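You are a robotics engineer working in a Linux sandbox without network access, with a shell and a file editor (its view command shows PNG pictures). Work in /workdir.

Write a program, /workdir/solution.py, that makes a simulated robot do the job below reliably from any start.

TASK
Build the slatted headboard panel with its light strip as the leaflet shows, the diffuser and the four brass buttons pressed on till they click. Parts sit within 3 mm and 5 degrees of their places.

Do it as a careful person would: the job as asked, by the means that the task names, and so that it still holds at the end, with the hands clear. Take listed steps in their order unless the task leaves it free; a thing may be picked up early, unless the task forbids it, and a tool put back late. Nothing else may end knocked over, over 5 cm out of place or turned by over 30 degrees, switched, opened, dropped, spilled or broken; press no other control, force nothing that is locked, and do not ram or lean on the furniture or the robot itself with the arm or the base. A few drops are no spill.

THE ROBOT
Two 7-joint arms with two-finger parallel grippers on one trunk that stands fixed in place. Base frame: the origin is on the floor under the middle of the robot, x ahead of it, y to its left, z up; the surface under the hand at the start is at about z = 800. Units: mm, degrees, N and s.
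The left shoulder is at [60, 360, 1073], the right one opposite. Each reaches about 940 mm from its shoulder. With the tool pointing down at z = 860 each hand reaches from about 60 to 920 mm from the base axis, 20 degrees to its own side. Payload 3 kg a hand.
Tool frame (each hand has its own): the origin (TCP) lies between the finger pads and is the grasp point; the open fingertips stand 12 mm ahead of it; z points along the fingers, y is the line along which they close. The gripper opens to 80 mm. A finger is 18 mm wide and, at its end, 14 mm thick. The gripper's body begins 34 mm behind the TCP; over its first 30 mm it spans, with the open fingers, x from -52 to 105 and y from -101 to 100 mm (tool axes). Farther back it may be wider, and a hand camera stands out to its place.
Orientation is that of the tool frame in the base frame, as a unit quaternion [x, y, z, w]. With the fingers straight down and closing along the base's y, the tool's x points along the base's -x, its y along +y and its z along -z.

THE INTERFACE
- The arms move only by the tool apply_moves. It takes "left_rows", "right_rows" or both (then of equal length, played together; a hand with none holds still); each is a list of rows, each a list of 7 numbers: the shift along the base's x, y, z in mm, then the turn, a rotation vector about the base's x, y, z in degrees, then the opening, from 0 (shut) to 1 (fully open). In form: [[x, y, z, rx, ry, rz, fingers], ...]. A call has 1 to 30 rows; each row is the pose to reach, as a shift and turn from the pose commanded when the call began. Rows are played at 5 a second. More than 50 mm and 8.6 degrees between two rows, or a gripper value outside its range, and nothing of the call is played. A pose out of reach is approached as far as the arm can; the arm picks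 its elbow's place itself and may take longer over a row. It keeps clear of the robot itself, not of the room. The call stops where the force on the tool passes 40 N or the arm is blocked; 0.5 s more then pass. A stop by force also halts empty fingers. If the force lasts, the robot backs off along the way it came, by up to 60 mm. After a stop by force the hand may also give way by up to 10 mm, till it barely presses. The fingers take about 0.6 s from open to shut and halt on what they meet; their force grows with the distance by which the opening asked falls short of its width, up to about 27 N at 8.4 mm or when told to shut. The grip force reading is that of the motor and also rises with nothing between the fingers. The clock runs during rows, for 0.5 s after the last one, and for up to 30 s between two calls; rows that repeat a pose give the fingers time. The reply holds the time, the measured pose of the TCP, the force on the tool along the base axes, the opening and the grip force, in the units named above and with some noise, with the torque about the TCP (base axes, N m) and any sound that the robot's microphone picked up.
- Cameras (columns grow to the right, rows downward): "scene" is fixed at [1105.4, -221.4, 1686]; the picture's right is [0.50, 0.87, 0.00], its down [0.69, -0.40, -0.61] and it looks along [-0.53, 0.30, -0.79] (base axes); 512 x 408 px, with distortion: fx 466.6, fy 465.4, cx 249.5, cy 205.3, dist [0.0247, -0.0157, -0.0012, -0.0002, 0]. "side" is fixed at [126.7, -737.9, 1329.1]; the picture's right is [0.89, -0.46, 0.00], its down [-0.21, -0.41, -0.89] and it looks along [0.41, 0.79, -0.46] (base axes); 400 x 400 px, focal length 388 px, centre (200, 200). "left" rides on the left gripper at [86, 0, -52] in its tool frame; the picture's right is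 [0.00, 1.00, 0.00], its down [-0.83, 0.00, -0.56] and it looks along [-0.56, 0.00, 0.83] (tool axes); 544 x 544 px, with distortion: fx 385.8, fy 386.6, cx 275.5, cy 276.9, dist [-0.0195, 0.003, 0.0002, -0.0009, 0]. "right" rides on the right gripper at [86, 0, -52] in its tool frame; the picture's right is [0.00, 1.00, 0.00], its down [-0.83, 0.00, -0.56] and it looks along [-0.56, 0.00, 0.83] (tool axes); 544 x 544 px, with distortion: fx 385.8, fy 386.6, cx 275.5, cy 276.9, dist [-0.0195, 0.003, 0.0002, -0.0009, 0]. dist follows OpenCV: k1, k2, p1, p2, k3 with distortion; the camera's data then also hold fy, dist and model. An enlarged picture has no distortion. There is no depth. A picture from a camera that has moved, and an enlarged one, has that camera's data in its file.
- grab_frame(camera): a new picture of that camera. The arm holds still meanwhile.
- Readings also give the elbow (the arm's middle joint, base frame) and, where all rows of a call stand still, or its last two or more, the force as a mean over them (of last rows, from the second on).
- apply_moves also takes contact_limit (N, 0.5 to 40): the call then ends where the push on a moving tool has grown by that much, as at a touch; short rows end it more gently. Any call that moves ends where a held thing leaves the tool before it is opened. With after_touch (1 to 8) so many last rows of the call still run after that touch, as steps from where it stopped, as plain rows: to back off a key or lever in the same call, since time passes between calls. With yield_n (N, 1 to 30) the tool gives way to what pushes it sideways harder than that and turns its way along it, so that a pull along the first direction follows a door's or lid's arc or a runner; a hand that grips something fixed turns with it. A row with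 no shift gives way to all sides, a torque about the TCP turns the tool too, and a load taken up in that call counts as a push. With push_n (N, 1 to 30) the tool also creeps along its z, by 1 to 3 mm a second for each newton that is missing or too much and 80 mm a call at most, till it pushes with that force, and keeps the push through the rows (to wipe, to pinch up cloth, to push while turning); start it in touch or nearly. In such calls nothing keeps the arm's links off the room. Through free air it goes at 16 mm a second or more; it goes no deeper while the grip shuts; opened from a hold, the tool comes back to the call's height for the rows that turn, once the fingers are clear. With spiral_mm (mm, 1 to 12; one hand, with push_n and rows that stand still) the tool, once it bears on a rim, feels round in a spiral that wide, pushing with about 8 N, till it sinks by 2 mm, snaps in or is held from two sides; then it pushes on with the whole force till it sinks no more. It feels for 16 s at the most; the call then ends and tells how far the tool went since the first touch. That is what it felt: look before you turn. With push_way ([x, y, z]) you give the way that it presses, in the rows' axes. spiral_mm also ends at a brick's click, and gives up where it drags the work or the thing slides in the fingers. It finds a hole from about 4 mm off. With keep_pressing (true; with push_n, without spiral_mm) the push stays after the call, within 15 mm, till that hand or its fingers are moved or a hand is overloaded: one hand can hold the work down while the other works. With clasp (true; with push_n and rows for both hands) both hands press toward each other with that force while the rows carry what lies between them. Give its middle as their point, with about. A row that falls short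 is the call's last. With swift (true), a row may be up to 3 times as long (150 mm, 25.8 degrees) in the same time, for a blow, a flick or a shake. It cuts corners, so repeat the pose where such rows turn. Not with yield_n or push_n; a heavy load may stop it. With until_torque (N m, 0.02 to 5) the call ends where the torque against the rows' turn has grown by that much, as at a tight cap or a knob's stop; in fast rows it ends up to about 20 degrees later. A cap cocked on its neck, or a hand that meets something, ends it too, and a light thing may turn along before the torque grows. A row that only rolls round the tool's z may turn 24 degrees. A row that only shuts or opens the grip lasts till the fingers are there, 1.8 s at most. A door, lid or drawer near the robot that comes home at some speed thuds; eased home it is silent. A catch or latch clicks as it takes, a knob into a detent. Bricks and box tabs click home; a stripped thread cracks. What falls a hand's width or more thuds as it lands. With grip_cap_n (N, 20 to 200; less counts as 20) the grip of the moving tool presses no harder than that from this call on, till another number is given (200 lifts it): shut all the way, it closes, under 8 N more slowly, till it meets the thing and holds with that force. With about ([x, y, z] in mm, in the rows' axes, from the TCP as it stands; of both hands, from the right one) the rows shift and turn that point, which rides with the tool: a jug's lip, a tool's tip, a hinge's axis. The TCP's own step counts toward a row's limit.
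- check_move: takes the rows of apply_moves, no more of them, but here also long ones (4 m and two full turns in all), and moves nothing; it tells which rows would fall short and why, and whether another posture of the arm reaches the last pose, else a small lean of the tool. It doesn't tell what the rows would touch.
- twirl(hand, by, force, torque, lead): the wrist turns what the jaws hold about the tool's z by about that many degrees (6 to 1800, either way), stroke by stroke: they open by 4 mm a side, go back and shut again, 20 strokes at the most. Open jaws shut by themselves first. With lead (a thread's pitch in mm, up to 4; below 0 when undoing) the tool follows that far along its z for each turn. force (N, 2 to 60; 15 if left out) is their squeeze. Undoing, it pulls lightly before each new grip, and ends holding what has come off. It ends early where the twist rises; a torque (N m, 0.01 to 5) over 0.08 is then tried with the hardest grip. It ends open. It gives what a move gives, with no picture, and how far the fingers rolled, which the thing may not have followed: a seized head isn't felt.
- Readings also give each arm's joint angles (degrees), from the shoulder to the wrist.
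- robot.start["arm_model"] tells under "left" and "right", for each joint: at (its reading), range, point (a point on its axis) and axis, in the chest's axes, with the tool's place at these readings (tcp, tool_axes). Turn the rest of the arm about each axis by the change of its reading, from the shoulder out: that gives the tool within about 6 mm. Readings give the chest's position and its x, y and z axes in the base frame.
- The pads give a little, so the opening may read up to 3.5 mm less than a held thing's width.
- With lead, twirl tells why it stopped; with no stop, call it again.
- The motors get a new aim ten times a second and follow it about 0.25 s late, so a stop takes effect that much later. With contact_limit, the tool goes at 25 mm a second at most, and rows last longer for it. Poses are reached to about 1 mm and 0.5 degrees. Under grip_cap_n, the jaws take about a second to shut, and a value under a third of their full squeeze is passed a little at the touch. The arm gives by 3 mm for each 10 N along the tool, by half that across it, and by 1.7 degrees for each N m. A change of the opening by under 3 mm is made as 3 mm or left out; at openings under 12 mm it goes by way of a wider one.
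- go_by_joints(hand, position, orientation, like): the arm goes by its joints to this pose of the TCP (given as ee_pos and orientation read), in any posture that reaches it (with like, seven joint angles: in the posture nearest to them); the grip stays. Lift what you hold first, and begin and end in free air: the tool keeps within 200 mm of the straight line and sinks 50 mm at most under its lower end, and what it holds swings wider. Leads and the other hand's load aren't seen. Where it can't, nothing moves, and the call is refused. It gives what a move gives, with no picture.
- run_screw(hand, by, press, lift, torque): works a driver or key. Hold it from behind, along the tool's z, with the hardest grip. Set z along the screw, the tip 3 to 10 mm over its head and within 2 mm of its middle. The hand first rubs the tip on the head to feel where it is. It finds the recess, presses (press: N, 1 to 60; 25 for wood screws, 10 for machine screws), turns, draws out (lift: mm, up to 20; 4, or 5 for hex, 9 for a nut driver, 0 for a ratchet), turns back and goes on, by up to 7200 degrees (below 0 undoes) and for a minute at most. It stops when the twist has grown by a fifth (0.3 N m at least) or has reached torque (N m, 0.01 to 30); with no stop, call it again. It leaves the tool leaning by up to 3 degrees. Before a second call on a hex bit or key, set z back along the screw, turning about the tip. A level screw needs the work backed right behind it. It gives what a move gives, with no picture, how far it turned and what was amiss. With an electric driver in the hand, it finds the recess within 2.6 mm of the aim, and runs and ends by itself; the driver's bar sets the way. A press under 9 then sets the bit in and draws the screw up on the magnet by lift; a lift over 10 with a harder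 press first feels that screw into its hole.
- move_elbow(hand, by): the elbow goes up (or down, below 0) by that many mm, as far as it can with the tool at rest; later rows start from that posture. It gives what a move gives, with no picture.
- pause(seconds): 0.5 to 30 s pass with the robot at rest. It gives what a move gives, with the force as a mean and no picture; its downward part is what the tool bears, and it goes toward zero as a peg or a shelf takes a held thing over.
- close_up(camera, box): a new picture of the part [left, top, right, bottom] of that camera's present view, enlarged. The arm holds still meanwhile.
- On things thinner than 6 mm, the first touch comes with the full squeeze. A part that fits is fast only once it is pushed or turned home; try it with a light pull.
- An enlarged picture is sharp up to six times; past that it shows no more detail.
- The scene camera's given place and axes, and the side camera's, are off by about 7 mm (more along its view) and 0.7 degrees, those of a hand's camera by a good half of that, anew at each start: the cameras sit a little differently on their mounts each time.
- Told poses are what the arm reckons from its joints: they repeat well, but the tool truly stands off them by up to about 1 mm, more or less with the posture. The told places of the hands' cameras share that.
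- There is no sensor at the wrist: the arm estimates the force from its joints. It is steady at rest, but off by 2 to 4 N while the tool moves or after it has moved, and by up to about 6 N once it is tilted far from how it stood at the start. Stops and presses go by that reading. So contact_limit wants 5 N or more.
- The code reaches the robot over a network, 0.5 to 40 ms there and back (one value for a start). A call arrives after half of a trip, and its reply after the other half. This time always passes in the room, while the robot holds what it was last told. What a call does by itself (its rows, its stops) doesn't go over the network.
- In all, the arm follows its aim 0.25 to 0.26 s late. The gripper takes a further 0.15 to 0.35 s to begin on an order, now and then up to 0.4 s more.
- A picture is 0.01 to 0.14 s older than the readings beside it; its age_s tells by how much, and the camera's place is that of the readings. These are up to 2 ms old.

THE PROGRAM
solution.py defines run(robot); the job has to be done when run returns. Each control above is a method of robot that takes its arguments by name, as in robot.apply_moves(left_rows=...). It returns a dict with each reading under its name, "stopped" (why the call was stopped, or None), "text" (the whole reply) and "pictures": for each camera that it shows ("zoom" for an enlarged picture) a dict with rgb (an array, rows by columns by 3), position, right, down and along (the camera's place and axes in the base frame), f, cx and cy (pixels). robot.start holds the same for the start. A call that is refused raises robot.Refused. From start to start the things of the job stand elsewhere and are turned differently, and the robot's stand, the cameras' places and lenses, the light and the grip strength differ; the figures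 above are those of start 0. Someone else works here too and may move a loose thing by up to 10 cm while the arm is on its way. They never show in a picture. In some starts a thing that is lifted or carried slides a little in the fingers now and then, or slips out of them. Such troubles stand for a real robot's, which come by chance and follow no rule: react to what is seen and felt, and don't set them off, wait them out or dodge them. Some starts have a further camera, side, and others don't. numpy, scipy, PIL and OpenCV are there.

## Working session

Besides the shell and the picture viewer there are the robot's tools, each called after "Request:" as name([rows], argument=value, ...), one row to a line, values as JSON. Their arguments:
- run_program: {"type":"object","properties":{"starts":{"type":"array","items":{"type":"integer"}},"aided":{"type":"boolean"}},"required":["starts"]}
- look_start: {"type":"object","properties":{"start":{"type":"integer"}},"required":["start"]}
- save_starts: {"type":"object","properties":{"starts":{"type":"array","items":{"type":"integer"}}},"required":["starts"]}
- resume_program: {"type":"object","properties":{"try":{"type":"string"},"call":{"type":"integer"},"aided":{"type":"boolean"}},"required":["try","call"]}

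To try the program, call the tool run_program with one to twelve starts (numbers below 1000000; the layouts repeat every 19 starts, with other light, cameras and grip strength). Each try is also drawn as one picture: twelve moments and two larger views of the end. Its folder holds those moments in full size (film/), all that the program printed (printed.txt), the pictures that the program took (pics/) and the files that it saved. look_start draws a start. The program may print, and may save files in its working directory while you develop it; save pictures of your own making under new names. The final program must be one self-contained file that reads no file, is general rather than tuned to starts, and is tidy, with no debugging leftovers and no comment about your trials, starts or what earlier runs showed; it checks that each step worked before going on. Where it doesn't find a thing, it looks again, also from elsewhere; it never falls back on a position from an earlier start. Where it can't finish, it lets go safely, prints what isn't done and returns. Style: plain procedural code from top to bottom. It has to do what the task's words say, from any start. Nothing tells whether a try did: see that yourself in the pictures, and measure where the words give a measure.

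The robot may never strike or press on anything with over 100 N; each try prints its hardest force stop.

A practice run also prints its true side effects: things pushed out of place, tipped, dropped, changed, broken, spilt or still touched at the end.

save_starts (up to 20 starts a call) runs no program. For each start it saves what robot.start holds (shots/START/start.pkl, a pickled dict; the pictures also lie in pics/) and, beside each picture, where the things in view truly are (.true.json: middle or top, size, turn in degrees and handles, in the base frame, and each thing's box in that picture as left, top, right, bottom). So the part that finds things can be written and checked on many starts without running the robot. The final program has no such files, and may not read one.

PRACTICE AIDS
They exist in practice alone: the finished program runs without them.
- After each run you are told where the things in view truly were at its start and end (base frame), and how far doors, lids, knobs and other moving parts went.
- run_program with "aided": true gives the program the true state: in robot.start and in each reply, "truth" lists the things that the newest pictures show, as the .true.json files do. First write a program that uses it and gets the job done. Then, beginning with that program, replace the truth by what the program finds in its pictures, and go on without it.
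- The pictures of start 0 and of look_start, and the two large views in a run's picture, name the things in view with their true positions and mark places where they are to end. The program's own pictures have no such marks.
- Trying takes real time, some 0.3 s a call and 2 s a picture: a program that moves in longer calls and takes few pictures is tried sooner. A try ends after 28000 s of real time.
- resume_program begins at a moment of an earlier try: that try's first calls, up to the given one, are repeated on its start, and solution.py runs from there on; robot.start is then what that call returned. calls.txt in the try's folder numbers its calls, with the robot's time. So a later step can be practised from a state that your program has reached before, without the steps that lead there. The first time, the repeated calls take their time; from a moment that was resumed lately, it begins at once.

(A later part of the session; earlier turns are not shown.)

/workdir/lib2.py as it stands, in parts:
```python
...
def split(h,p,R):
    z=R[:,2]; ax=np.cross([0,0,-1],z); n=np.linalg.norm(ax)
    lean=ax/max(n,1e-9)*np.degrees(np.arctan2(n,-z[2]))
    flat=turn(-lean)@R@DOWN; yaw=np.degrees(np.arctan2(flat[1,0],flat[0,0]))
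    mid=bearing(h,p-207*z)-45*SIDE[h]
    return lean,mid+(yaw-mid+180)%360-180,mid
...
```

Request:
run_program(starts=[198,199,200,201,202,203,204,205,206,207,208,209])

```text
start 198: the program ran to its end; ended at 1051 s after 549 calls; force stops 0; side effects: none; picture: runs/045_start198/film.png
truly, at the start (base frame, mm): notched batten middle [602.0, -170.0, 822.0], turned 0.0 degrees; oak capping rail middle [602.0, -280.0, 831.0], turned 0.0 degrees; notched batten middle [602.0, -223.0, 822.0], turned 0.0 degrees; oak capping rail middle [602.0, -342.0, 831.0], turned 0.0 degrees; walnut slat middle [472.0, 305.0, 825.0], turned 0.0 degrees; oak slat middle [511.0, 511.0, 810.0], turned -83.0 degrees; oak slat middle [574.0, 305.0, 825.0], turned 0.0 degrees; oak slat middle [625.0, 305.0, 825.0], turned 0.0 degrees; walnut slat middle [676.0, 305.0, 825.0], turned 0.0 degrees; oak slat middle [808.0, 336.0, 814.0], turned 14.0 degrees; aluminium light channel middle [658.0, 486.0, 820.0], turned 162.0 degrees; light strip middle [472.0, 118.0, 817.0], turned 0.0 degrees; opal diffuser middle [472.0, -58.0, 816.0], turned 0.0 degrees; brass cover button middle [481.0, -441.0, 807.0], turned -136.0 degrees; brass cover button middle [528.0, -428.0, 809.0], turned -1.0 degrees; brass cover button middle [658.0, -440.0, 807.0], turned 124.0 degrees
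truly, at the end (base frame, mm): notched batten middle [676.0, 31.0, 834.0], turned 90.0 degrees; oak capping rail middle [717.0, 31.0, 843.0], turned 90.0 degrees; notched batten middle [586.0, 31.0, 834.0], turned 90.0 degrees; oak capping rail middle [542.0, 30.0, 843.0], turned -90.0 degrees; walnut slat middle [631.0, 103.0, 842.0], turned 90.0 degrees; oak slat middle [631.0, 139.0, 842.0], turned 90.0 degrees; oak slat middle [631.0, -5.0, 842.0], turned -90.0 degrees; oak slat middle [630.0, -77.0, 842.0], turned -90.0 degrees; walnut slat middle [631.0, -41.0, 842.0], turned 90.0 degrees; oak slat middle [631.0, 67.0, 842.0], turned 90.0 degrees; aluminium light channel middle [631.0, 31.0, 838.0], turned 90.0 degrees; light strip middle [631.0, 31.0, 847.0], turned 90.0 degrees; opal diffuser middle [631.0, 31.0, 852.0], turned 90.0 degrees; brass cover button middle [537.0, 141.0, 870.0], turned -136.0 degrees; brass cover button middle [537.0, -79.0, 870.0], turned -179.0 degrees; brass cover button middle [723.0, -79.0, 870.0], turned 109.0 degrees

start 199: the program ran to its end; ended at 930 s after 500 calls; force stops 0; side effects: none; picture: runs/045_start199/film.png
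truly, at the start (base frame, mm): notched batten middle [602.0, -120.0, 822.0], turned 0.0 degrees; oak capping rail middle [602.0, -230.0, 831.0], turned 0.0 degrees; notched batten middle [602.0, -173.0, 822.0], turned 0.0 degrees; oak capping rail middle [602.0, -292.0, 831.0], turned 0.0 degrees; walnut slat middle [513.0, 541.0, 824.0], turned 170.0 degrees; oak slat middle [523.0, 355.0, 825.0], turned 0.0 degrees; oak slat middle [574.0, 355.0, 825.0], turned 0.0 degrees; oak slat middle [625.0, 355.0, 825.0], turned 0.0 degrees; walnut slat middle [676.0, 355.0, 825.0], turned 0.0 degrees; oak slat middle [727.0, 355.0, 825.0], turned 0.0 degrees; aluminium light channel middle [715.0, 500.0, 821.0], turned 79.0 degrees; light strip middle [472.0, 168.0, 817.0], turned 0.0 degrees; opal diffuser middle [472.0, -8.0, 816.0], turned 0.0 degrees; brass cover button middle [765.0, -382.0, 807.0], turned 19.0 degrees; brass cover button middle [598.0, -367.0, 819.0], turned -4.0 degrees; brass cover button middle [536.0, -397.0, 807.0], turned 156.0 degrees
truly, at the end (base frame, mm): notched batten middle [675.0, 79.0, 834.0], turned 90.0 degrees; oak capping rail middle [718.0, 79.0, 843.0], turned 90.0 degrees; notched batten middle [585.0, 79.0, 834.0], turned 90.0 degrees; oak capping rail middle [542.0, 79.0, 843.0], turned -90.0 degrees; walnut slat middle [631.0, 151.0, 842.0], turned 90.0 degrees; oak slat middle [630.0, 187.0, 842.0], turned 90.0 degrees; oak slat middle [630.0, 43.0, 842.0], turned -90.0 degrees; oak slat middle [631.0, -29.0, 842.0], turned 90.0 degrees; walnut slat middle [631.0, 7.0, 842.0], turned 90.0 degrees; oak slat middle [631.0, 115.0, 842.0], turned 90.0 degrees; aluminium light channel middle [630.0, 79.0, 838.0], turned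 90.0 degrees; light strip middle [631.0, 80.0, 847.0], turned 90.0 degrees; opal diffuser middle [630.0, 79.0, 852.0], turned 90.0 degrees; brass cover button middle [723.0, -31.0, 870.0], turned 167.0 degrees; brass cover button middle [537.0, -31.0, 870.0], turned -1.0 degrees; brass cover button middle [537.0, 189.0, 870.0], turned -39.0 degrees

start 200: the program ran to its end; ended at 1059 s after 538 calls; force stops 0; side effects: none; picture: runs/045_start200/film.png
truly, at the start (base frame, mm): notched batten middle [552.0, -170.0, 822.0], turned 0.0 degrees; oak capping rail middle [552.0, -280.0, 831.0], turned 0.0 degrees; notched batten middle [552.0, -223.0, 822.0], turned 0.0 degrees; oak capping rail middle [552.0, -342.0, 831.0], turned 0.0 degrees; walnut slat middle [422.0, 305.0, 825.0], turned 0.0 degrees; oak slat middle [611.0, 470.0, 825.0], turned 89.0 degrees; oak slat middle [524.0, 305.0, 825.0], turned 0.0 degrees; oak slat middle [575.0, 305.0, 825.0], turned 0.0 degrees; walnut slat middle [626.0, 305.0, 825.0], turned 0.0 degrees; oak slat middle [677.0, 305.0, 825.0], turned 0.0 degrees; aluminium light channel middle [590.0, 421.0, 821.0], turned -87.0 degrees; light strip middle [422.0, 118.0, 817.0], turned 0.0 degrees; opal diffuser middle [422.0, -58.0, 816.0], turned 0.0 degrees; brass cover button middle [688.0, -397.0, 819.0], turned -17.0 degrees; brass cover button middle [710.0, -439.0, 807.0], turned -88.0 degrees; brass cover button middle [475.0, -452.0, 807.0], turned -100.0 degrees
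truly, at the end (base frame, mm): notched batten middle [625.0, 30.0, 834.0], turned -90.0 degrees; oak capping rail middle [668.0, 30.0, 843.0], turned 90.0 degrees; notched batten middle [535.0, 30.0, 834.0], turned 90.0 degrees; oak capping rail middle [492.0, 30.0, 843.0], turned -90.0 degrees; walnut slat middle [580.0, 102.0, 842.0], turned 90.0 degrees; oak slat middle [580.0, 138.0, 842.0], turned 90.0 degrees; oak slat middle [580.0, -6.0, 842.0], turned -90.0 degrees; oak slat middle [580.0, -78.0, 842.0], turned 90.0 degrees; walnut slat middle [581.0, -42.0, 842.0], turned 90.0 degrees; oak slat middle [580.0, 66.0, 842.0], turned 90.0 degrees; aluminium light channel middle [580.0, 30.0, 838.0], turned -90.0 degrees; light strip middle [580.0, 30.0, 847.0], turned 90.0 degrees; opal diffuser middle [580.0, 30.0, 852.0], turned 90.0 degrees; brass cover button middle [488.0, 140.0, 870.0], turned 145.0 degrees; brass cover button middle [673.0, -80.0, 870.0], turned 30.0 degrees; brass cover button middle [674.0, 140.0, 870.0], turned -19.0 degrees

start 201: the program ran to its end; ended at 961 s after 508 calls; force stops 0; side effects: none; picture: runs/045_start201/film.png
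truly, at the start (base frame, mm): notched batten middle [502.0, -70.0, 822.0], turned 0.0 degrees; oak capping rail middle [502.0, -180.0, 831.0], turned 0.0 degrees; notched batten middle [502.0, -123.0, 822.0], turned 0.0 degrees; oak capping rail middle [502.0, -242.0, 831.0], turned 0.0 degrees; walnut slat middle [372.0, 405.0, 825.0], turned 0.0 degrees; oak slat middle [423.0, 405.0, 825.0], turned 0.0 degrees; oak slat middle [474.0, 405.0, 825.0], turned 0.0 degrees; oak slat middle [525.0, 405.0, 825.0], turned 0.0 degrees; walnut slat middle [708.0, 452.0, 810.0], turned 23.0 degrees; oak slat middle [627.0, 405.0, 825.0], turned 0.0 degrees; aluminium light channel middle [502.0, 600.0, 809.0], turned -90.0 degrees; light strip middle [372.0, 218.0, 817.0], turned 0.0 degrees; opal diffuser middle [372.0, 42.0, 816.0], turned 0.0 degrees; brass cover button middle [474.0, -335.0, 807.0], turned 170.0 degrees; brass cover button middle [648.0, -297.0, 819.0], turned -53.0 degrees; brass cover button middle [688.0, -201.0, 807.0], turned 100.0 degrees
truly, at the end (base frame, mm): notched batten middle [575.0, 129.0, 834.0], turned -90.0 degrees; oak capping rail middle [617.0, 129.0, 843.0], turned 90.0 degrees; notched batten middle [485.0, 129.0, 834.0], turned -90.0 degrees; oak capping rail middle [442.0, 129.0, 843.0], turned -90.0 degrees; walnut slat middle [530.0, 57.0, 842.0], turned 90.0 degrees; oak slat middle [530.0, 237.0, 842.0], turned 90.0 degrees; oak slat middle [530.0, 93.0, 842.0], turned -90.0 degrees; oak slat middle [530.0, 21.0, 842.0], turned 90.0 degrees; walnut slat middle [529.0, 201.0, 842.0], turned -90.0 degrees; oak slat middle [530.0, 165.0, 842.0], turned -90.0 degrees; aluminium light channel middle [530.0, 129.0,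 838.0], turned -90.0 degrees; light strip middle [530.0, 129.0, 847.0], turned 90.0 degrees; opal diffuser middle [530.0, 129.0, 852.0], turned 89.0 degrees; brass cover button middle [623.0, 20.0, 870.0], turned 154.0 degrees; brass cover button middle [437.0, 240.0, 870.0], turned 8.0 degrees; brass cover button middle [437.0, 20.0, 870.0], turned 11.0 degrees

start 202: the program ran to its end; ended at 1033 s after 562 calls; force stops 0; side effects: none; picture: runs/045_start202/film.png
truly, at the start (base frame, mm): notched batten middle [452.0, -120.0, 822.0], turned 0.0 degrees; oak capping rail middle [452.0, -230.0, 831.0], turned 0.0 degrees; notched batten middle [452.0, -173.0, 822.0], turned 0.0 degrees; oak capping rail middle [452.0, -292.0, 831.0], turned 0.0 degrees; walnut slat middle [322.0, 355.0, 825.0], turned 0.0 degrees; oak slat middle [344.0, 487.0, 825.0], turned 85.0 degrees; oak slat middle [424.0, 355.0, 825.0], turned 0.0 degrees; oak slat middle [475.0, 355.0, 825.0], turned 0.0 degrees; walnut slat middle [526.0, 355.0, 825.0], turned 0.0 degrees; oak slat middle [577.0, 355.0, 825.0], turned 0.0 degrees; aluminium light channel middle [523.0, 533.0, 820.0], turned 127.0 degrees; light strip middle [322.0, 168.0, 817.0], turned 0.0 degrees; opal diffuser middle [322.0, -8.0, 816.0], turned 0.0 degrees; brass cover button middle [537.0, -382.0, 807.0], turned -42.0 degrees; brass cover button middle [388.0, -394.0, 807.0], turned 67.0 degrees; brass cover button middle [600.0, -350.0, 819.0], turned 46.0 degrees
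truly, at the end (base frame, mm): notched batten middle [525.0, 81.0, 834.0], turned 90.0 degrees; oak capping rail middle [569.0, 81.0, 843.0], turned 90.0 degrees; notched batten middle [435.0, 81.0, 834.0], turned 90.0 degrees; oak capping rail middle [393.0, 80.0, 843.0], turned -90.0 degrees; walnut slat middle [480.0, 153.0, 842.0], turned 90.0 degrees; oak slat middle [480.0, 189.0, 842.0], turned 90.0 degrees; oak slat middle [480.0, 45.0, 842.0], turned -90.0 degrees; oak slat middle [481.0, -27.0, 842.0], turned 90.0 degrees; walnut slat middle [480.0, 9.0, 842.0], turned -90.0 degrees; oak slat middle [480.0, 117.0, 842.0], turned -90.0 degrees; aluminium light channel middle [480.0, 81.0, 838.0], turned 90.0 degrees; light strip middle [481.0, 81.0, 847.0], turned 90.0 degrees; opal diffuser middle [480.0, 81.0, 852.0], turned 90.0 degrees; brass cover button middle [574.0, -30.0, 870.0], turned 123.0 degrees; brass cover button middle [573.0, 190.0, 870.0], turned -145.0 degrees; brass cover button middle [387.0, 190.0, 870.0], turned 121.0 degrees

start 203: the program ran to its end; ended at 1115 s after 602 calls; force stops 0; side effects: none; picture: runs/045_start203/film.png
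truly, at the start (base frame, mm): notched batten middle [502.0, -120.0, 822.0], turned 0.0 degrees; oak capping rail middle [502.0, -230.0, 831.0], turned 0.0 degrees; notched batten middle [502.0, -173.0, 822.0], turned 0.0 degrees; oak capping rail middle [502.0, -292.0, 831.0], turned 0.0 degrees; walnut slat middle [372.0, 355.0, 825.0], turned 0.0 degrees; oak slat middle [423.0, 355.0, 825.0], turned 0.0 degrees; oak slat middle [474.0, 355.0, 825.0], turned 0.0 degrees; oak slat middle [525.0, 355.0, 825.0], turned 0.0 degrees; walnut slat middle [576.0, 355.0, 825.0], turned 0.0 degrees; oak slat middle [705.0, 402.0, 814.0], turned 154.0 degrees; aluminium light channel middle [565.0, 540.0, 818.0], turned 111.0 degrees; light strip middle [372.0, 168.0, 817.0], turned 0.0 degrees; opal diffuser middle [372.0, -8.0, 816.0], turned 0.0 degrees; brass cover button middle [400.0, -345.0, 819.0], turned -90.0 degrees; brass cover button middle [399.0, -402.0, 807.0], turned -116.0 degrees; brass cover button middle [540.0, -402.0, 807.0], turned 134.0 degrees
truly, at the end (base frame, mm): notched batten middle [575.0, 79.0, 834.0], turned -90.0 degrees; oak capping rail middle [618.0, 79.0, 843.0], turned 90.0 degrees; notched batten middle [485.0, 79.0, 834.0], turned 90.0 degrees; oak capping rail middle [442.0, 79.0, 843.0], turned -90.0 degrees; walnut slat middle [530.0, 151.0, 842.0], turned 90.0 degrees; oak slat middle [530.0, 115.0, 842.0], turned -90.0 degrees; oak slat middle [530.0, 43.0, 842.0], turned 90.0 degrees; oak slat middle [529.0, -29.0, 842.0], turned -90.0 degrees; walnut slat middle [530.0, 7.0, 842.0], turned -90.0 degrees; oak slat middle [530.0, 187.0, 842.0], turned 90.0 degrees; aluminium light channel middle [529.0, 79.0, 838.0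], turned 90.0 degrees; light strip middle [529.0, 78.0, 847.0], turned 90.0 degrees; opal diffuser middle [529.0, 79.0, 852.0], turned 90.0 degrees; brass cover button middle [437.0, -31.0, 870.0], turned -135.0 degrees; brass cover button middle [623.0, 189.0, 870.0], turned -161.0 degrees; brass cover button middle [623.0, -31.0, 870.0], turned -160.0 degrees

start 204: the program ran to its end; ended at 908 s after 485 calls; force stops 0; side effects: none; picture: runs/045_start204/film.png
truly, at the start (base frame, mm): notched batten middle [452.0, -220.0, 822.0], turned 0.0 degrees; oak capping rail middle [452.0, -330.0, 831.0], turned 0.0 degrees; notched batten middle [452.0, -273.0, 822.0], turned 0.0 degrees; oak capping rail middle [452.0, -392.0, 831.0], turned 0.0 degrees; walnut slat middle [322.0, 255.0, 825.0], turned 0.0 degrees; oak slat middle [373.0, 255.0, 825.0], turned 0.0 degrees; oak slat middle [424.0, 255.0, 825.0], turned 0.0 degrees; oak slat middle [475.0, 255.0, 825.0], turned 0.0 degrees; walnut slat middle [526.0, 255.0, 825.0], turned 0.0 degrees; oak slat middle [654.0, 308.0, 820.0], turned -62.0 degrees; aluminium light channel middle [384.0, 440.0, 820.0], turned 150.0 degrees; light strip middle [322.0, 68.0, 817.0], turned 0.0 degrees; opal diffuser middle [322.0, -108.0, 816.0], turned 0.0 degrees; brass cover button middle [467.0, -456.0, 819.0], turned -49.0 degrees; brass cover button middle [531.0, -442.0, 819.0], turned 166.0 degrees; brass cover button middle [363.0, -503.0, 807.0], turned -20.0 degrees
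truly, at the end (base frame, mm): notched batten middle [526.0, -21.0, 834.0], turned 90.0 degrees; oak capping rail middle [568.0, -21.0, 843.0], turned 90.0 degrees; notched batten middle [436.0, -21.0, 834.0], turned 90.0 degrees; oak capping rail middle [392.0, -21.0, 843.0], turned -90.0 degrees; walnut slat middle [481.0, 51.0, 842.0], turned -90.0 degrees; oak slat middle [480.0, 14.0, 842.0], turned -90.0 degrees; oak slat middle [481.0, -57.0, 842.0], turned 90.0 degrees; oak slat middle [481.0, -129.0, 842.0], turned -90.0 degrees; walnut slat middle [481.0, -93.0, 842.0], turned -90.0 degrees; oak slat middle [481.0, 87.0, 842.0], turned -90.0 degrees; aluminium light channel middle [481.0, -21.0, 838.0], turned 90.0 degrees; light strip middle [481.0, -22.0, 847.0], turned 90.0 degrees; opal diffuser middle [481.0, -21.0, 852.0], turned 91.0 degrees; brass cover button middle [387.0, -131.0, 870.0], turned 69.0 degrees; brass cover button middle [387.0, 89.0, 870.0], turned -43.0 degrees; brass cover button middle [573.0, 89.0, 870.0], turned -64.0 degrees

start 205: the program ran to its end; ended at 889 s after 481 calls; force stops 0; side effects: none; picture: runs/045_start205/film.png
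truly, at the start (base frame, mm): notched batten middle [552.0, -170.0, 822.0], turned 0.0 degrees; oak capping rail middle [552.0, -280.0, 831.0], turned 0.0 degrees; notched batten middle [552.0, -223.0, 822.0], turned 0.0 degrees; oak capping rail middle [552.0, -342.0, 831.0], turned 0.0 degrees; walnut slat middle [444.0, 467.0, 825.0], turned -41.0 degrees; oak slat middle [473.0, 305.0, 825.0], turned 0.0 degrees; oak slat middle [524.0, 305.0, 825.0], turned 0.0 degrees; oak slat middle [575.0, 305.0, 825.0], turned 0.0 degrees; walnut slat middle [626.0, 305.0, 825.0], turned 0.0 degrees; oak slat middle [678.0, 351.0, 825.0], turned 1.0 degrees; aluminium light channel middle [602.0, 478.0, 821.0], turned 95.0 degrees; light strip middle [422.0, 118.0, 817.0], turned 0.0 degrees; opal diffuser middle [422.0, -58.0, 816.0], turned 0.0 degrees; brass cover button middle [445.0, -458.0, 807.0], turned -126.0 degrees; brass cover button middle [702.0, -385.0, 819.0], turned -125.0 degrees; brass cover button middle [615.0, -441.0, 807.0], turned -128.0 degrees
truly, at the end (base frame, mm): notched batten middle [626.0, 29.0, 834.0], turned 90.0 degrees; oak capping rail middle [668.0, 29.0, 843.0], turned 90.0 degrees; notched batten middle [536.0, 29.0, 834.0], turned 90.0 degrees; oak capping rail middle [492.0, 29.0, 843.0], turned -90.0 degrees; walnut slat middle [580.0, 101.0, 842.0], turned -90.0 degrees; oak slat middle [581.0, 65.0, 842.0], turned 90.0 degrees; oak slat middle [581.0, -7.0, 842.0], turned -90.0 degrees; oak slat middle [581.0, -79.0, 842.0], turned -90.0 degrees; walnut slat middle [581.0, -43.0, 842.0], turned -90.0 degrees; oak slat middle [581.0, 137.0, 842.0], turned -90.0 degrees; aluminium light channel middle [581.0, 29.0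, 838.0], turned 90.0 degrees; light strip middle [582.0, 29.0, 847.0], turned 90.0 degrees; opal diffuser middle [581.0, 29.0, 852.0], turned 90.0 degrees; brass cover button middle [673.0, 140.0, 870.0], turned 130.0 degrees; brass cover button middle [487.0, 140.0, 870.0], turned -50.0 degrees; brass cover button middle [673.0, -80.0, 870.0], turned 21.0 degrees

start 206: the program ran to its end; ended at 1013 s after 531 calls; force stops 0; side effects: none; picture: runs/045_start206/film.png
truly, at the start (base frame, mm): notched batten middle [402.0, -120.0, 822.0], turned 0.0 degrees; oak capping rail middle [402.0, -230.0, 831.0], turned 0.0 degrees; notched batten middle [402.0, -173.0, 822.0], turned 0.0 degrees; oak capping rail middle [374.0, -297.0, 831.0], turned -8.0 degrees; walnut slat middle [272.0, 355.0, 825.0], turned 0.0 degrees; oak slat middle [323.0, 355.0, 825.0], turned 0.0 degrees; oak slat middle [374.0, 355.0, 825.0], turned 0.0 degrees; oak slat middle [425.0, 355.0, 825.0], turned 0.0 degrees; walnut slat middle [476.0, 355.0, 825.0], turned 0.0 degrees; oak slat middle [604.0, 388.0, 820.0], turned -101.0 degrees; aluminium light channel middle [492.0, 504.0, 821.0], turned -117.0 degrees; light strip middle [272.0, 168.0, 817.0], turned 0.0 degrees; opal diffuser middle [272.0, -8.0, 816.0], turned 0.0 degrees; brass cover button middle [560.0, -398.0, 807.0], turned -164.0 degrees; brass cover button middle [338.0, -382.0, 807.0], turned 41.0 degrees; brass cover button middle [590.0, -172.0, 807.0], turned 124.0 degrees
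truly, at the end (base frame, mm): notched batten middle [475.0, 79.0, 834.0], turned 90.0 degrees; oak capping rail middle [517.0, 79.0, 843.0], turned 90.0 degrees; notched batten middle [385.0, 78.0, 834.0], turned -90.0 degrees; oak capping rail middle [342.0, 78.0, 843.0], turned -90.0 degrees; walnut slat middle [430.0, 151.0, 842.0], turned 90.0 degrees; oak slat middle [430.0, 115.0, 842.0], turned 90.0 degrees; oak slat middle [430.0, 43.0, 842.0], turned 90.0 degrees; oak slat middle [430.0, -30.0, 842.0], turned -90.0 degrees; walnut slat middle [430.0, 7.0, 842.0], turned -90.0 degrees; oak slat middle [430.0, 187.0, 842.0], turned 90.0 degrees; aluminium light channel middle [430.0, 79.0, 838.0], turned -89.0 degrees; light strip middle [430.0, 78.0, 847.0], turned 91.0 degrees; opal diffuser middle [430.0, 79.0, 852.0], turned 90.0 degrees; brass cover button middle [336.0, 189.0, 870.0], turned -9.0 degrees; brass cover button middle [336.0, -31.0, 870.0], turned -146.0 degrees; socket tester middle [550.0, -743.0, 940.0], turned 180.0 degrees

start 207: the program ran to its end; ended at 1123 s after 598 calls; force stops 0; side effects: none; picture: runs/045_start207/film.png
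truly, at the start (base frame, mm): notched batten middle [502.0, -220.0, 822.0], turned 0.0 degrees; oak capping rail middle [502.0, -330.0, 831.0], turned 0.0 degrees; notched batten middle [502.0, -273.0, 822.0], turned 0.0 degrees; oak capping rail middle [502.0, -392.0, 831.0], turned 0.0 degrees; walnut slat middle [372.0, 255.0, 825.0], turned 0.0 degrees; oak slat middle [423.0, 255.0, 825.0], turned 0.0 degrees; oak slat middle [474.0, 255.0, 825.0], turned 0.0 degrees; oak slat middle [525.0, 255.0, 825.0], turned 0.0 degrees; walnut slat middle [726.0, 259.0, 814.0], turned 45.0 degrees; oak slat middle [615.0, 275.0, 825.0], turned -7.0 degrees; aluminium light channel middle [474.0, 408.0, 821.0], turned -105.0 degrees; light strip middle [372.0, 68.0, 817.0], turned 0.0 degrees; opal diffuser middle [372.0, -108.0, 816.0], turned 0.0 degrees; brass cover button middle [601.0, -497.0, 807.0], turned 49.0 degrees; brass cover button middle [548.0, -493.0, 807.0], turned -114.0 degrees; brass cover button middle [389.0, -489.0, 807.0], turned 143.0 degrees
truly, at the end (base frame, mm): notched batten middle [575.0, -19.0, 834.0], turned 90.0 degrees; oak capping rail middle [618.0, -19.0, 843.0], turned 90.0 degrees; notched batten middle [485.0, -19.0, 834.0], turned 90.0 degrees; oak capping rail middle [441.0, -20.0, 843.0], turned -90.0 degrees; walnut slat middle [530.0, -91.0, 842.0], turned -89.0 degrees; oak slat middle [530.0, 17.0, 842.0], turned 90.0 degrees; oak slat middle [530.0, -55.0, 842.0], turned 90.0 degrees; oak slat middle [530.0, -127.0, 842.0], turned -90.0 degrees; walnut slat middle [530.0, 53.0, 842.0], turned -90.0 degrees; oak slat middle [530.0, 89.0, 842.0], turned 90.0 degrees; aluminium light channel middle [530.0, -19.0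, 838.0], turned -90.0 degrees; light strip middle [531.0, -19.0, 847.0], turned 90.0 degrees; opal diffuser middle [530.0, -19.0, 852.0], turned 91.0 degrees; brass cover button middle [623.0, -129.0, 870.0], turned 35.0 degrees; brass cover button middle [437.0, 91.0, 870.0], turned 82.0 degrees; brass cover button middle [437.0, -129.0, 870.0], turned 127.0 degrees

start 208: the program ran to its end; ended at 1416 s after 690 calls; force stops 0; side effects: none; picture: runs/045_start208/film.png
truly, at the start (base frame, mm): notched batten middle [452.0, -170.0, 822.0], turned 0.0 degrees; oak capping rail middle [444.0, -269.0, 831.0], turned 179.0 degrees; notched batten middle [424.0, -213.0, 822.0], turned -3.0 degrees; oak capping rail middle [452.0, -342.0, 831.0], turned 0.0 degrees; walnut slat middle [322.0, 305.0, 825.0], turned 0.0 degrees; oak slat middle [373.0, 305.0, 825.0], turned 0.0 degrees; oak slat middle [424.0, 305.0, 825.0], turned 0.0 degrees; oak slat middle [475.0, 305.0, 825.0], turned 0.0 degrees; walnut slat middle [526.0, 305.0, 825.0], turned 0.0 degrees; oak slat middle [671.0, 323.0, 820.0], turned -101.0 degrees; aluminium light channel middle [402.0, 508.0, 810.0], turned 91.0 degrees; light strip middle [322.0, 118.0, 817.0], turned 0.0 degrees; opal diffuser middle [322.0, -58.0, 816.0], turned 0.0 degrees; brass cover button middle [380.0, -460.0, 807.0], turned -30.0 degrees; brass cover button middle [399.0, -414.0, 819.0], turned -116.0 degrees; brass cover button middle [339.0, -437.0, 807.0], turned -137.0 degrees
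truly, at the end (base frame, mm): notched batten middle [526.0, 29.0, 834.0], turned 90.0 degrees; oak capping rail middle [568.0, 29.0, 843.0], turned 90.0 degrees; notched batten middle [436.0, 29.0, 834.0], turned -90.0 degrees; oak capping rail middle [392.0, 29.0, 843.0], turned -90.0 degrees; walnut slat middle [480.0, 101.0, 842.0], turned 90.0 degrees; oak slat middle [481.0, 65.0, 842.0], turned -90.0 degrees; oak slat middle [480.0, -79.0, 842.0], turned -90.0 degrees; oak slat middle [481.0, -7.0, 842.0], turned -90.0 degrees; walnut slat middle [480.0, -43.0, 842.0], turned -90.0 degrees; oak slat middle [481.0, 137.0, 842.0], turned 90.0 degrees; aluminium light channel middle [481.0, 29.0, 838.0], turned 90.0 degrees; light strip middle [481.0, 28.0, 847.0], turned -90.0 degrees; opal diffuser middle [481.0, 29.0, 852.0], turned 90.0 degrees; brass cover button middle [573.0, -81.0, 870.0], turned 75.0 degrees; brass cover button middle [387.0, -80.0, 870.0], turned -103.0 degrees; brass cover button middle [573.0, 139.0, 870.0], turned 72.0 degrees

start 209: the program ran to its end; ended at 912 s after 493 calls; force stops 0; side effects: none; picture: runs/045_start209/film.png
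truly, at the start (base frame, mm): notched batten middle [552.0, -70.0, 822.0], turned 0.0 degrees; oak capping rail middle [552.0, -180.0, 831.0], turned 0.0 degrees; notched batten middle [552.0, -123.0, 822.0], turned 0.0 degrees; oak capping rail middle [552.0, -242.0, 831.0], turned 0.0 degrees; walnut slat middle [422.0, 405.0, 825.0], turned 0.0 degrees; oak slat middle [473.0, 405.0, 825.0], turned 0.0 degrees; oak slat middle [524.0, 405.0, 825.0], turned 0.0 degrees; oak slat middle [575.0, 405.0, 825.0], turned 0.0 degrees; walnut slat middle [626.0, 405.0, 825.0], turned 0.0 degrees; oak slat middle [725.0, 431.0, 823.0], turned -144.0 degrees; aluminium light channel middle [598.0, 589.0, 819.0], turned 57.0 degrees; light strip middle [422.0, 218.0, 817.0], turned 0.0 degrees; opal diffuser middle [422.0, 42.0, 816.0], turned 0.0 degrees; brass cover button middle [533.0, -284.0, 819.0], turned 178.0 degrees; brass cover button middle [477.0, -341.0, 807.0], turned 106.0 degrees; brass cover button middle [746.0, -177.0, 807.0], turned 73.0 degrees
truly, at the end (base frame, mm): notched batten middle [626.0, 131.0, 834.0], turned 90.0 degrees; oak capping rail middle [669.0, 131.0, 843.0], turned 90.0 degrees; notched batten middle [536.0, 131.0, 834.0], turned -90.0 degrees; oak capping rail middle [493.0, 131.0, 843.0], turned -90.0 degrees; walnut slat middle [581.0, 203.0, 842.0], turned 90.0 degrees; oak slat middle [581.0, 166.0, 842.0], turned -90.0 degrees; oak slat middle [581.0, 95.0, 842.0], turned 90.0 degrees; oak slat middle [581.0, 22.0, 842.0], turned -90.0 degrees; walnut slat middle [581.0, 58.0, 842.0], turned -90.0 degrees; oak slat middle [581.0, 239.0, 842.0], turned -90.0 degrees; aluminium light channel middle [581.0, 130.0,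 838.0], turned 90.0 degrees; light strip middle [582.0, 130.0, 847.0], turned 90.0 degrees; opal diffuser middle [581.0, 130.0, 852.0], turned 90.0 degrees; brass cover button middle [487.0, 21.0, 870.0], turned 133.0 degrees; brass cover button middle [673.0, 241.0, 870.0], turned 137.0 degrees; brass cover button middle [487.0, 241.0, 870.0], turned 40.0 degrees
```

```bash
cd /workdir; for d in runs/045_*; do echo "$d: $(cat $d/printed.txt | head -3)"; done; ls runs/045_start206 runs/045_start206/film; cat > t62.py <<'E'
import glob,cv2,numpy as np
ims=[]
for d in sorted(glob.glob('runs/045_*')):
    fs=sorted(glob.glob(d+'/pics/*.png'),key=lambda f:int(f.split('/')[-1].split('_')[0]))
    im=cv2.resize(cv2.imread(fs[-1]),(440,440),interpolation=cv2.INTER_AREA); cv2.putText(im,d[-3:],(6,24),0,0.8,(0,255,255),2); ims.append(im)
cv2.imwrite('v/a.png',np.vstack([np.hstack(ims[i:i+4]) for i in (0,4,8)]))
E
python t62.py
```

```text
runs/045_start198: 
runs/045_start199: 
runs/045_start200: 
runs/045_start201: 
runs/045_start202: 
runs/045_start203: 
runs/045_start204: 
runs/045_start205: 
runs/045_start206: 
runs/045_start207: 
runs/045_start208: 
runs/045_start209: 
runs/045_start206:
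calls.txt
film
film.png
pics
printed.txt
solution.py

runs/045_start206/film:
00_0s.png
01_29s.png
02_83s.png
03_166s.png
04_211s.png
05_268s.png
06_333s.png
07_416s.png
08_514s.png
09_685s.png
10_846s.png
11_1013s.png
```

View /workdir/v/a.png

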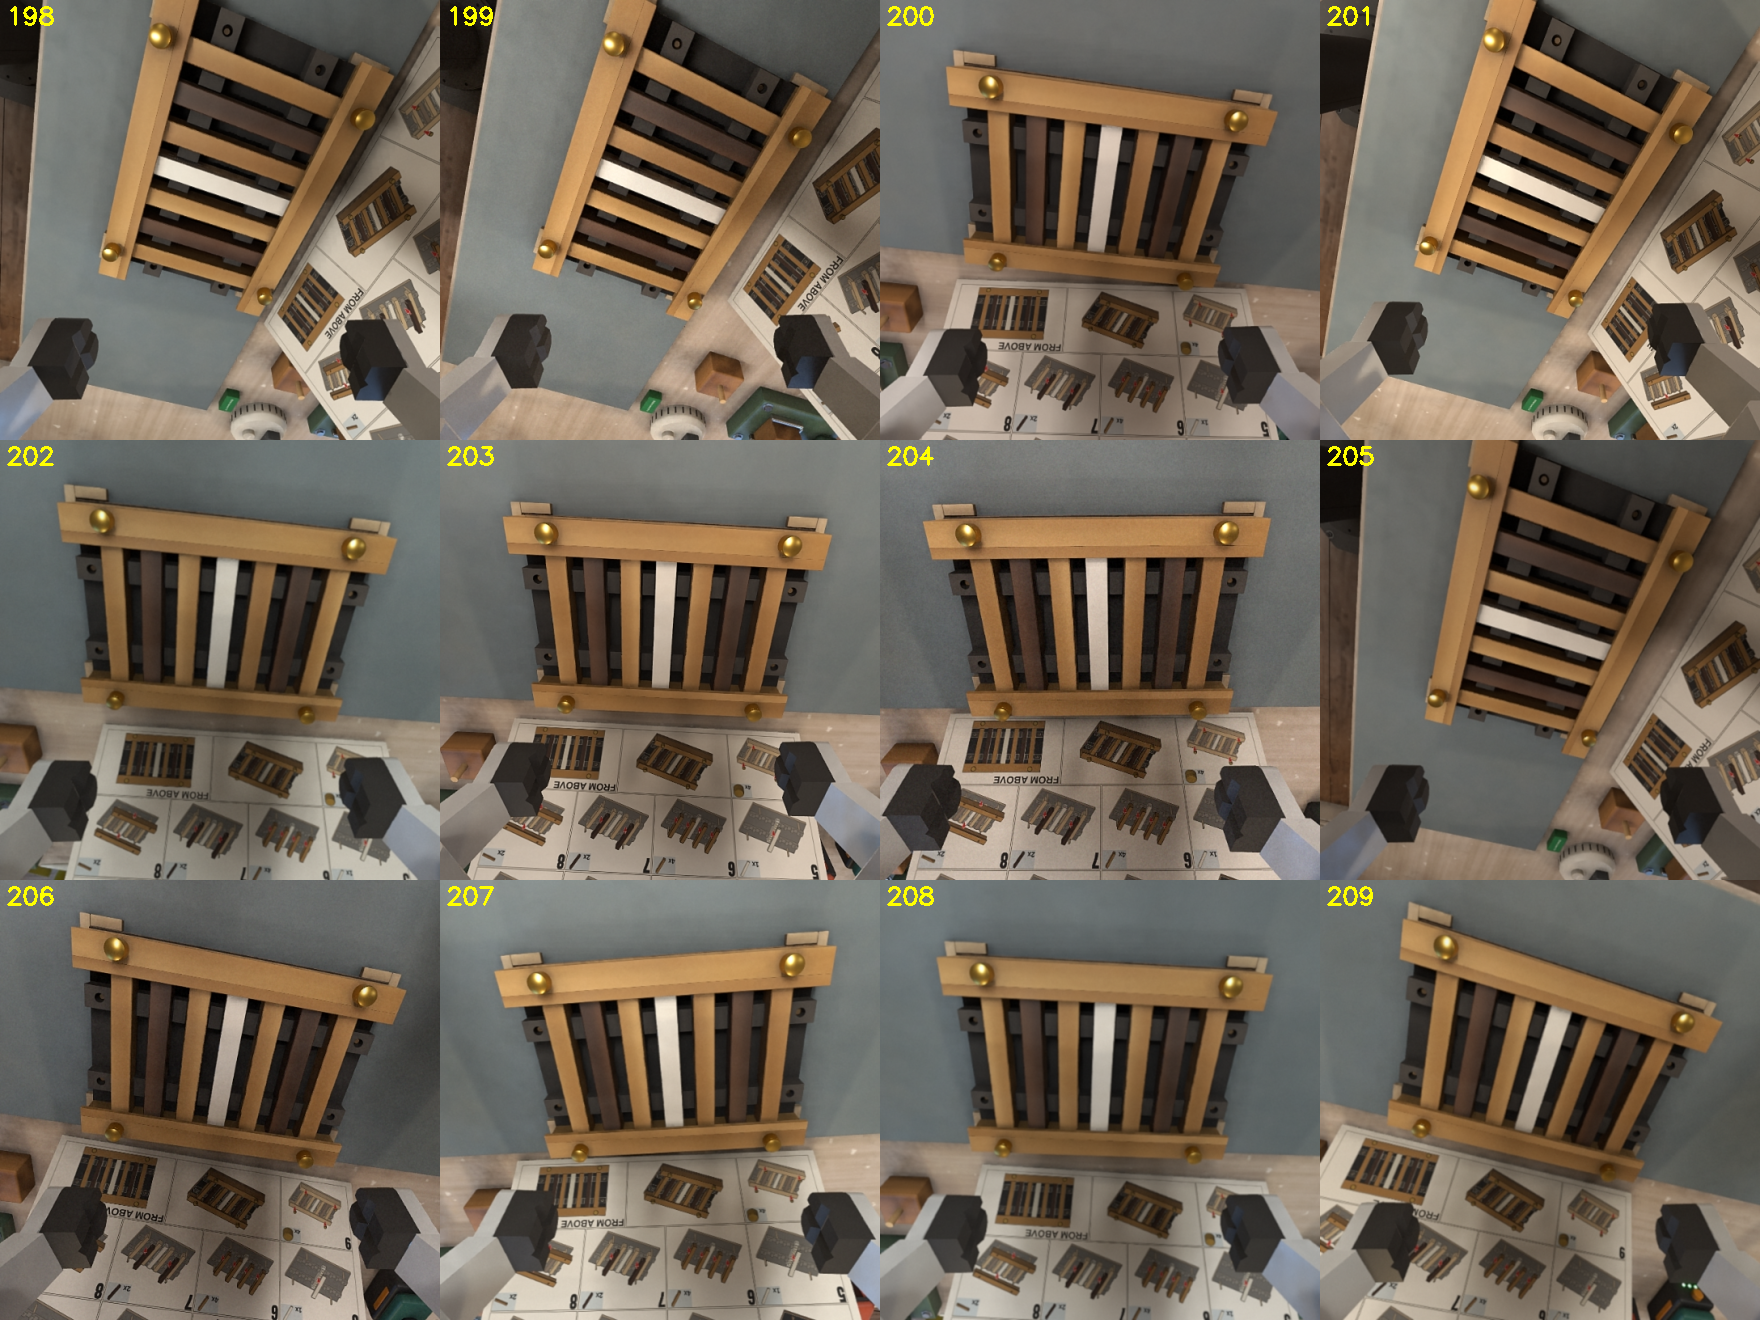

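View /workdir/runs/045_start206/film.png

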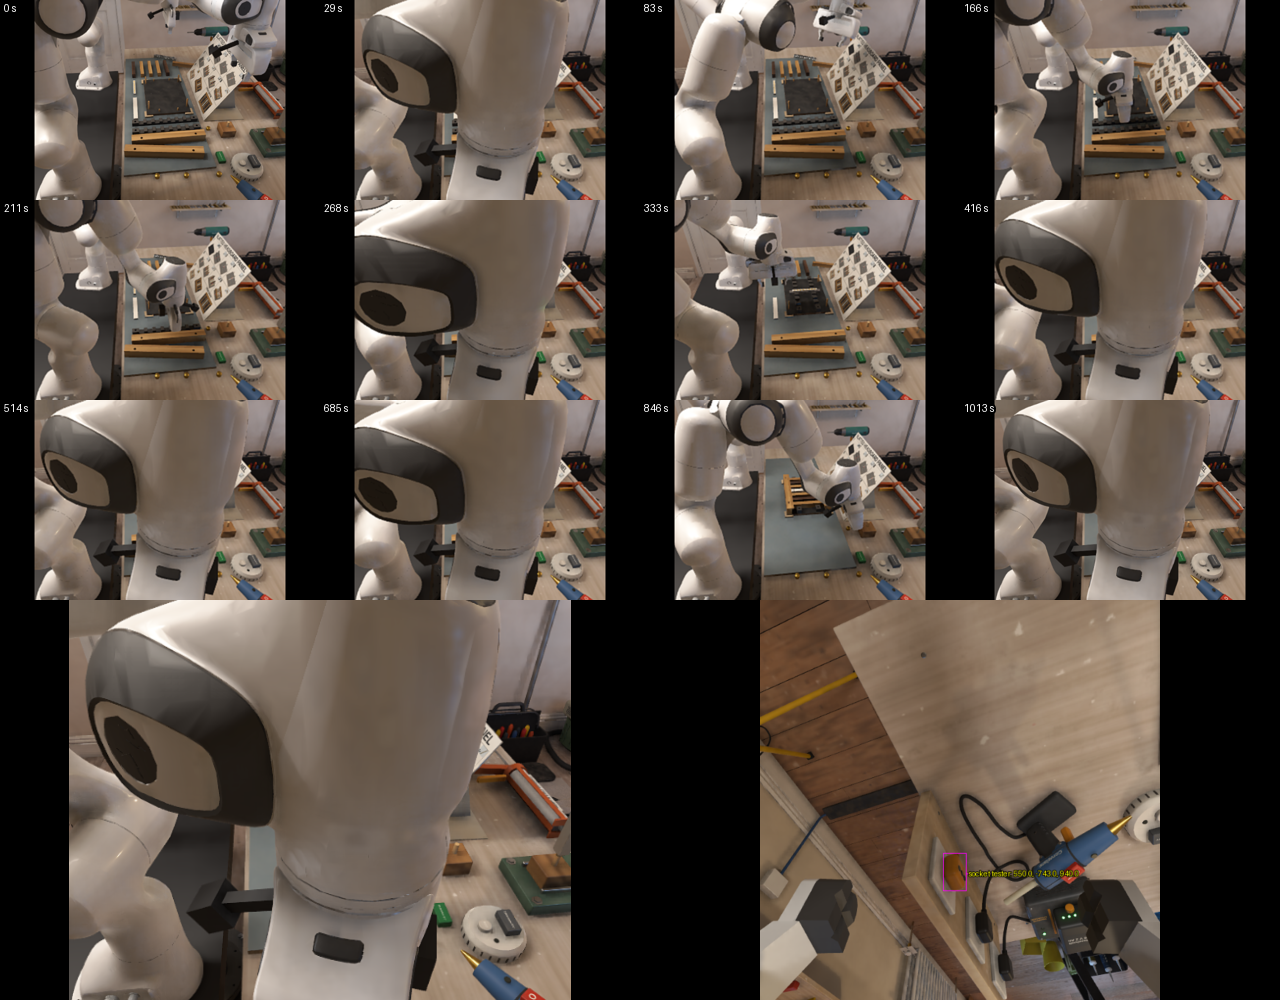

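```bash
cd /workdir && cmp solution.py runs/045_start209/solution.py && cmp solution.py v/final_045.py && echo "solution.py is the file that was tried"; grep -n "open(\|dbg\|DBG\|truth\|pickle" solution.py; grep -n "print(" solution.py; wc -l solution.py
```

```text
solution.py is the file that was tried
2172:        print('The robot refused a move:', refusal)
2175:        print('Not done:', ', '.join(unseen + [kind for kind, _ in left_to_do]))
2175 solution.py
```

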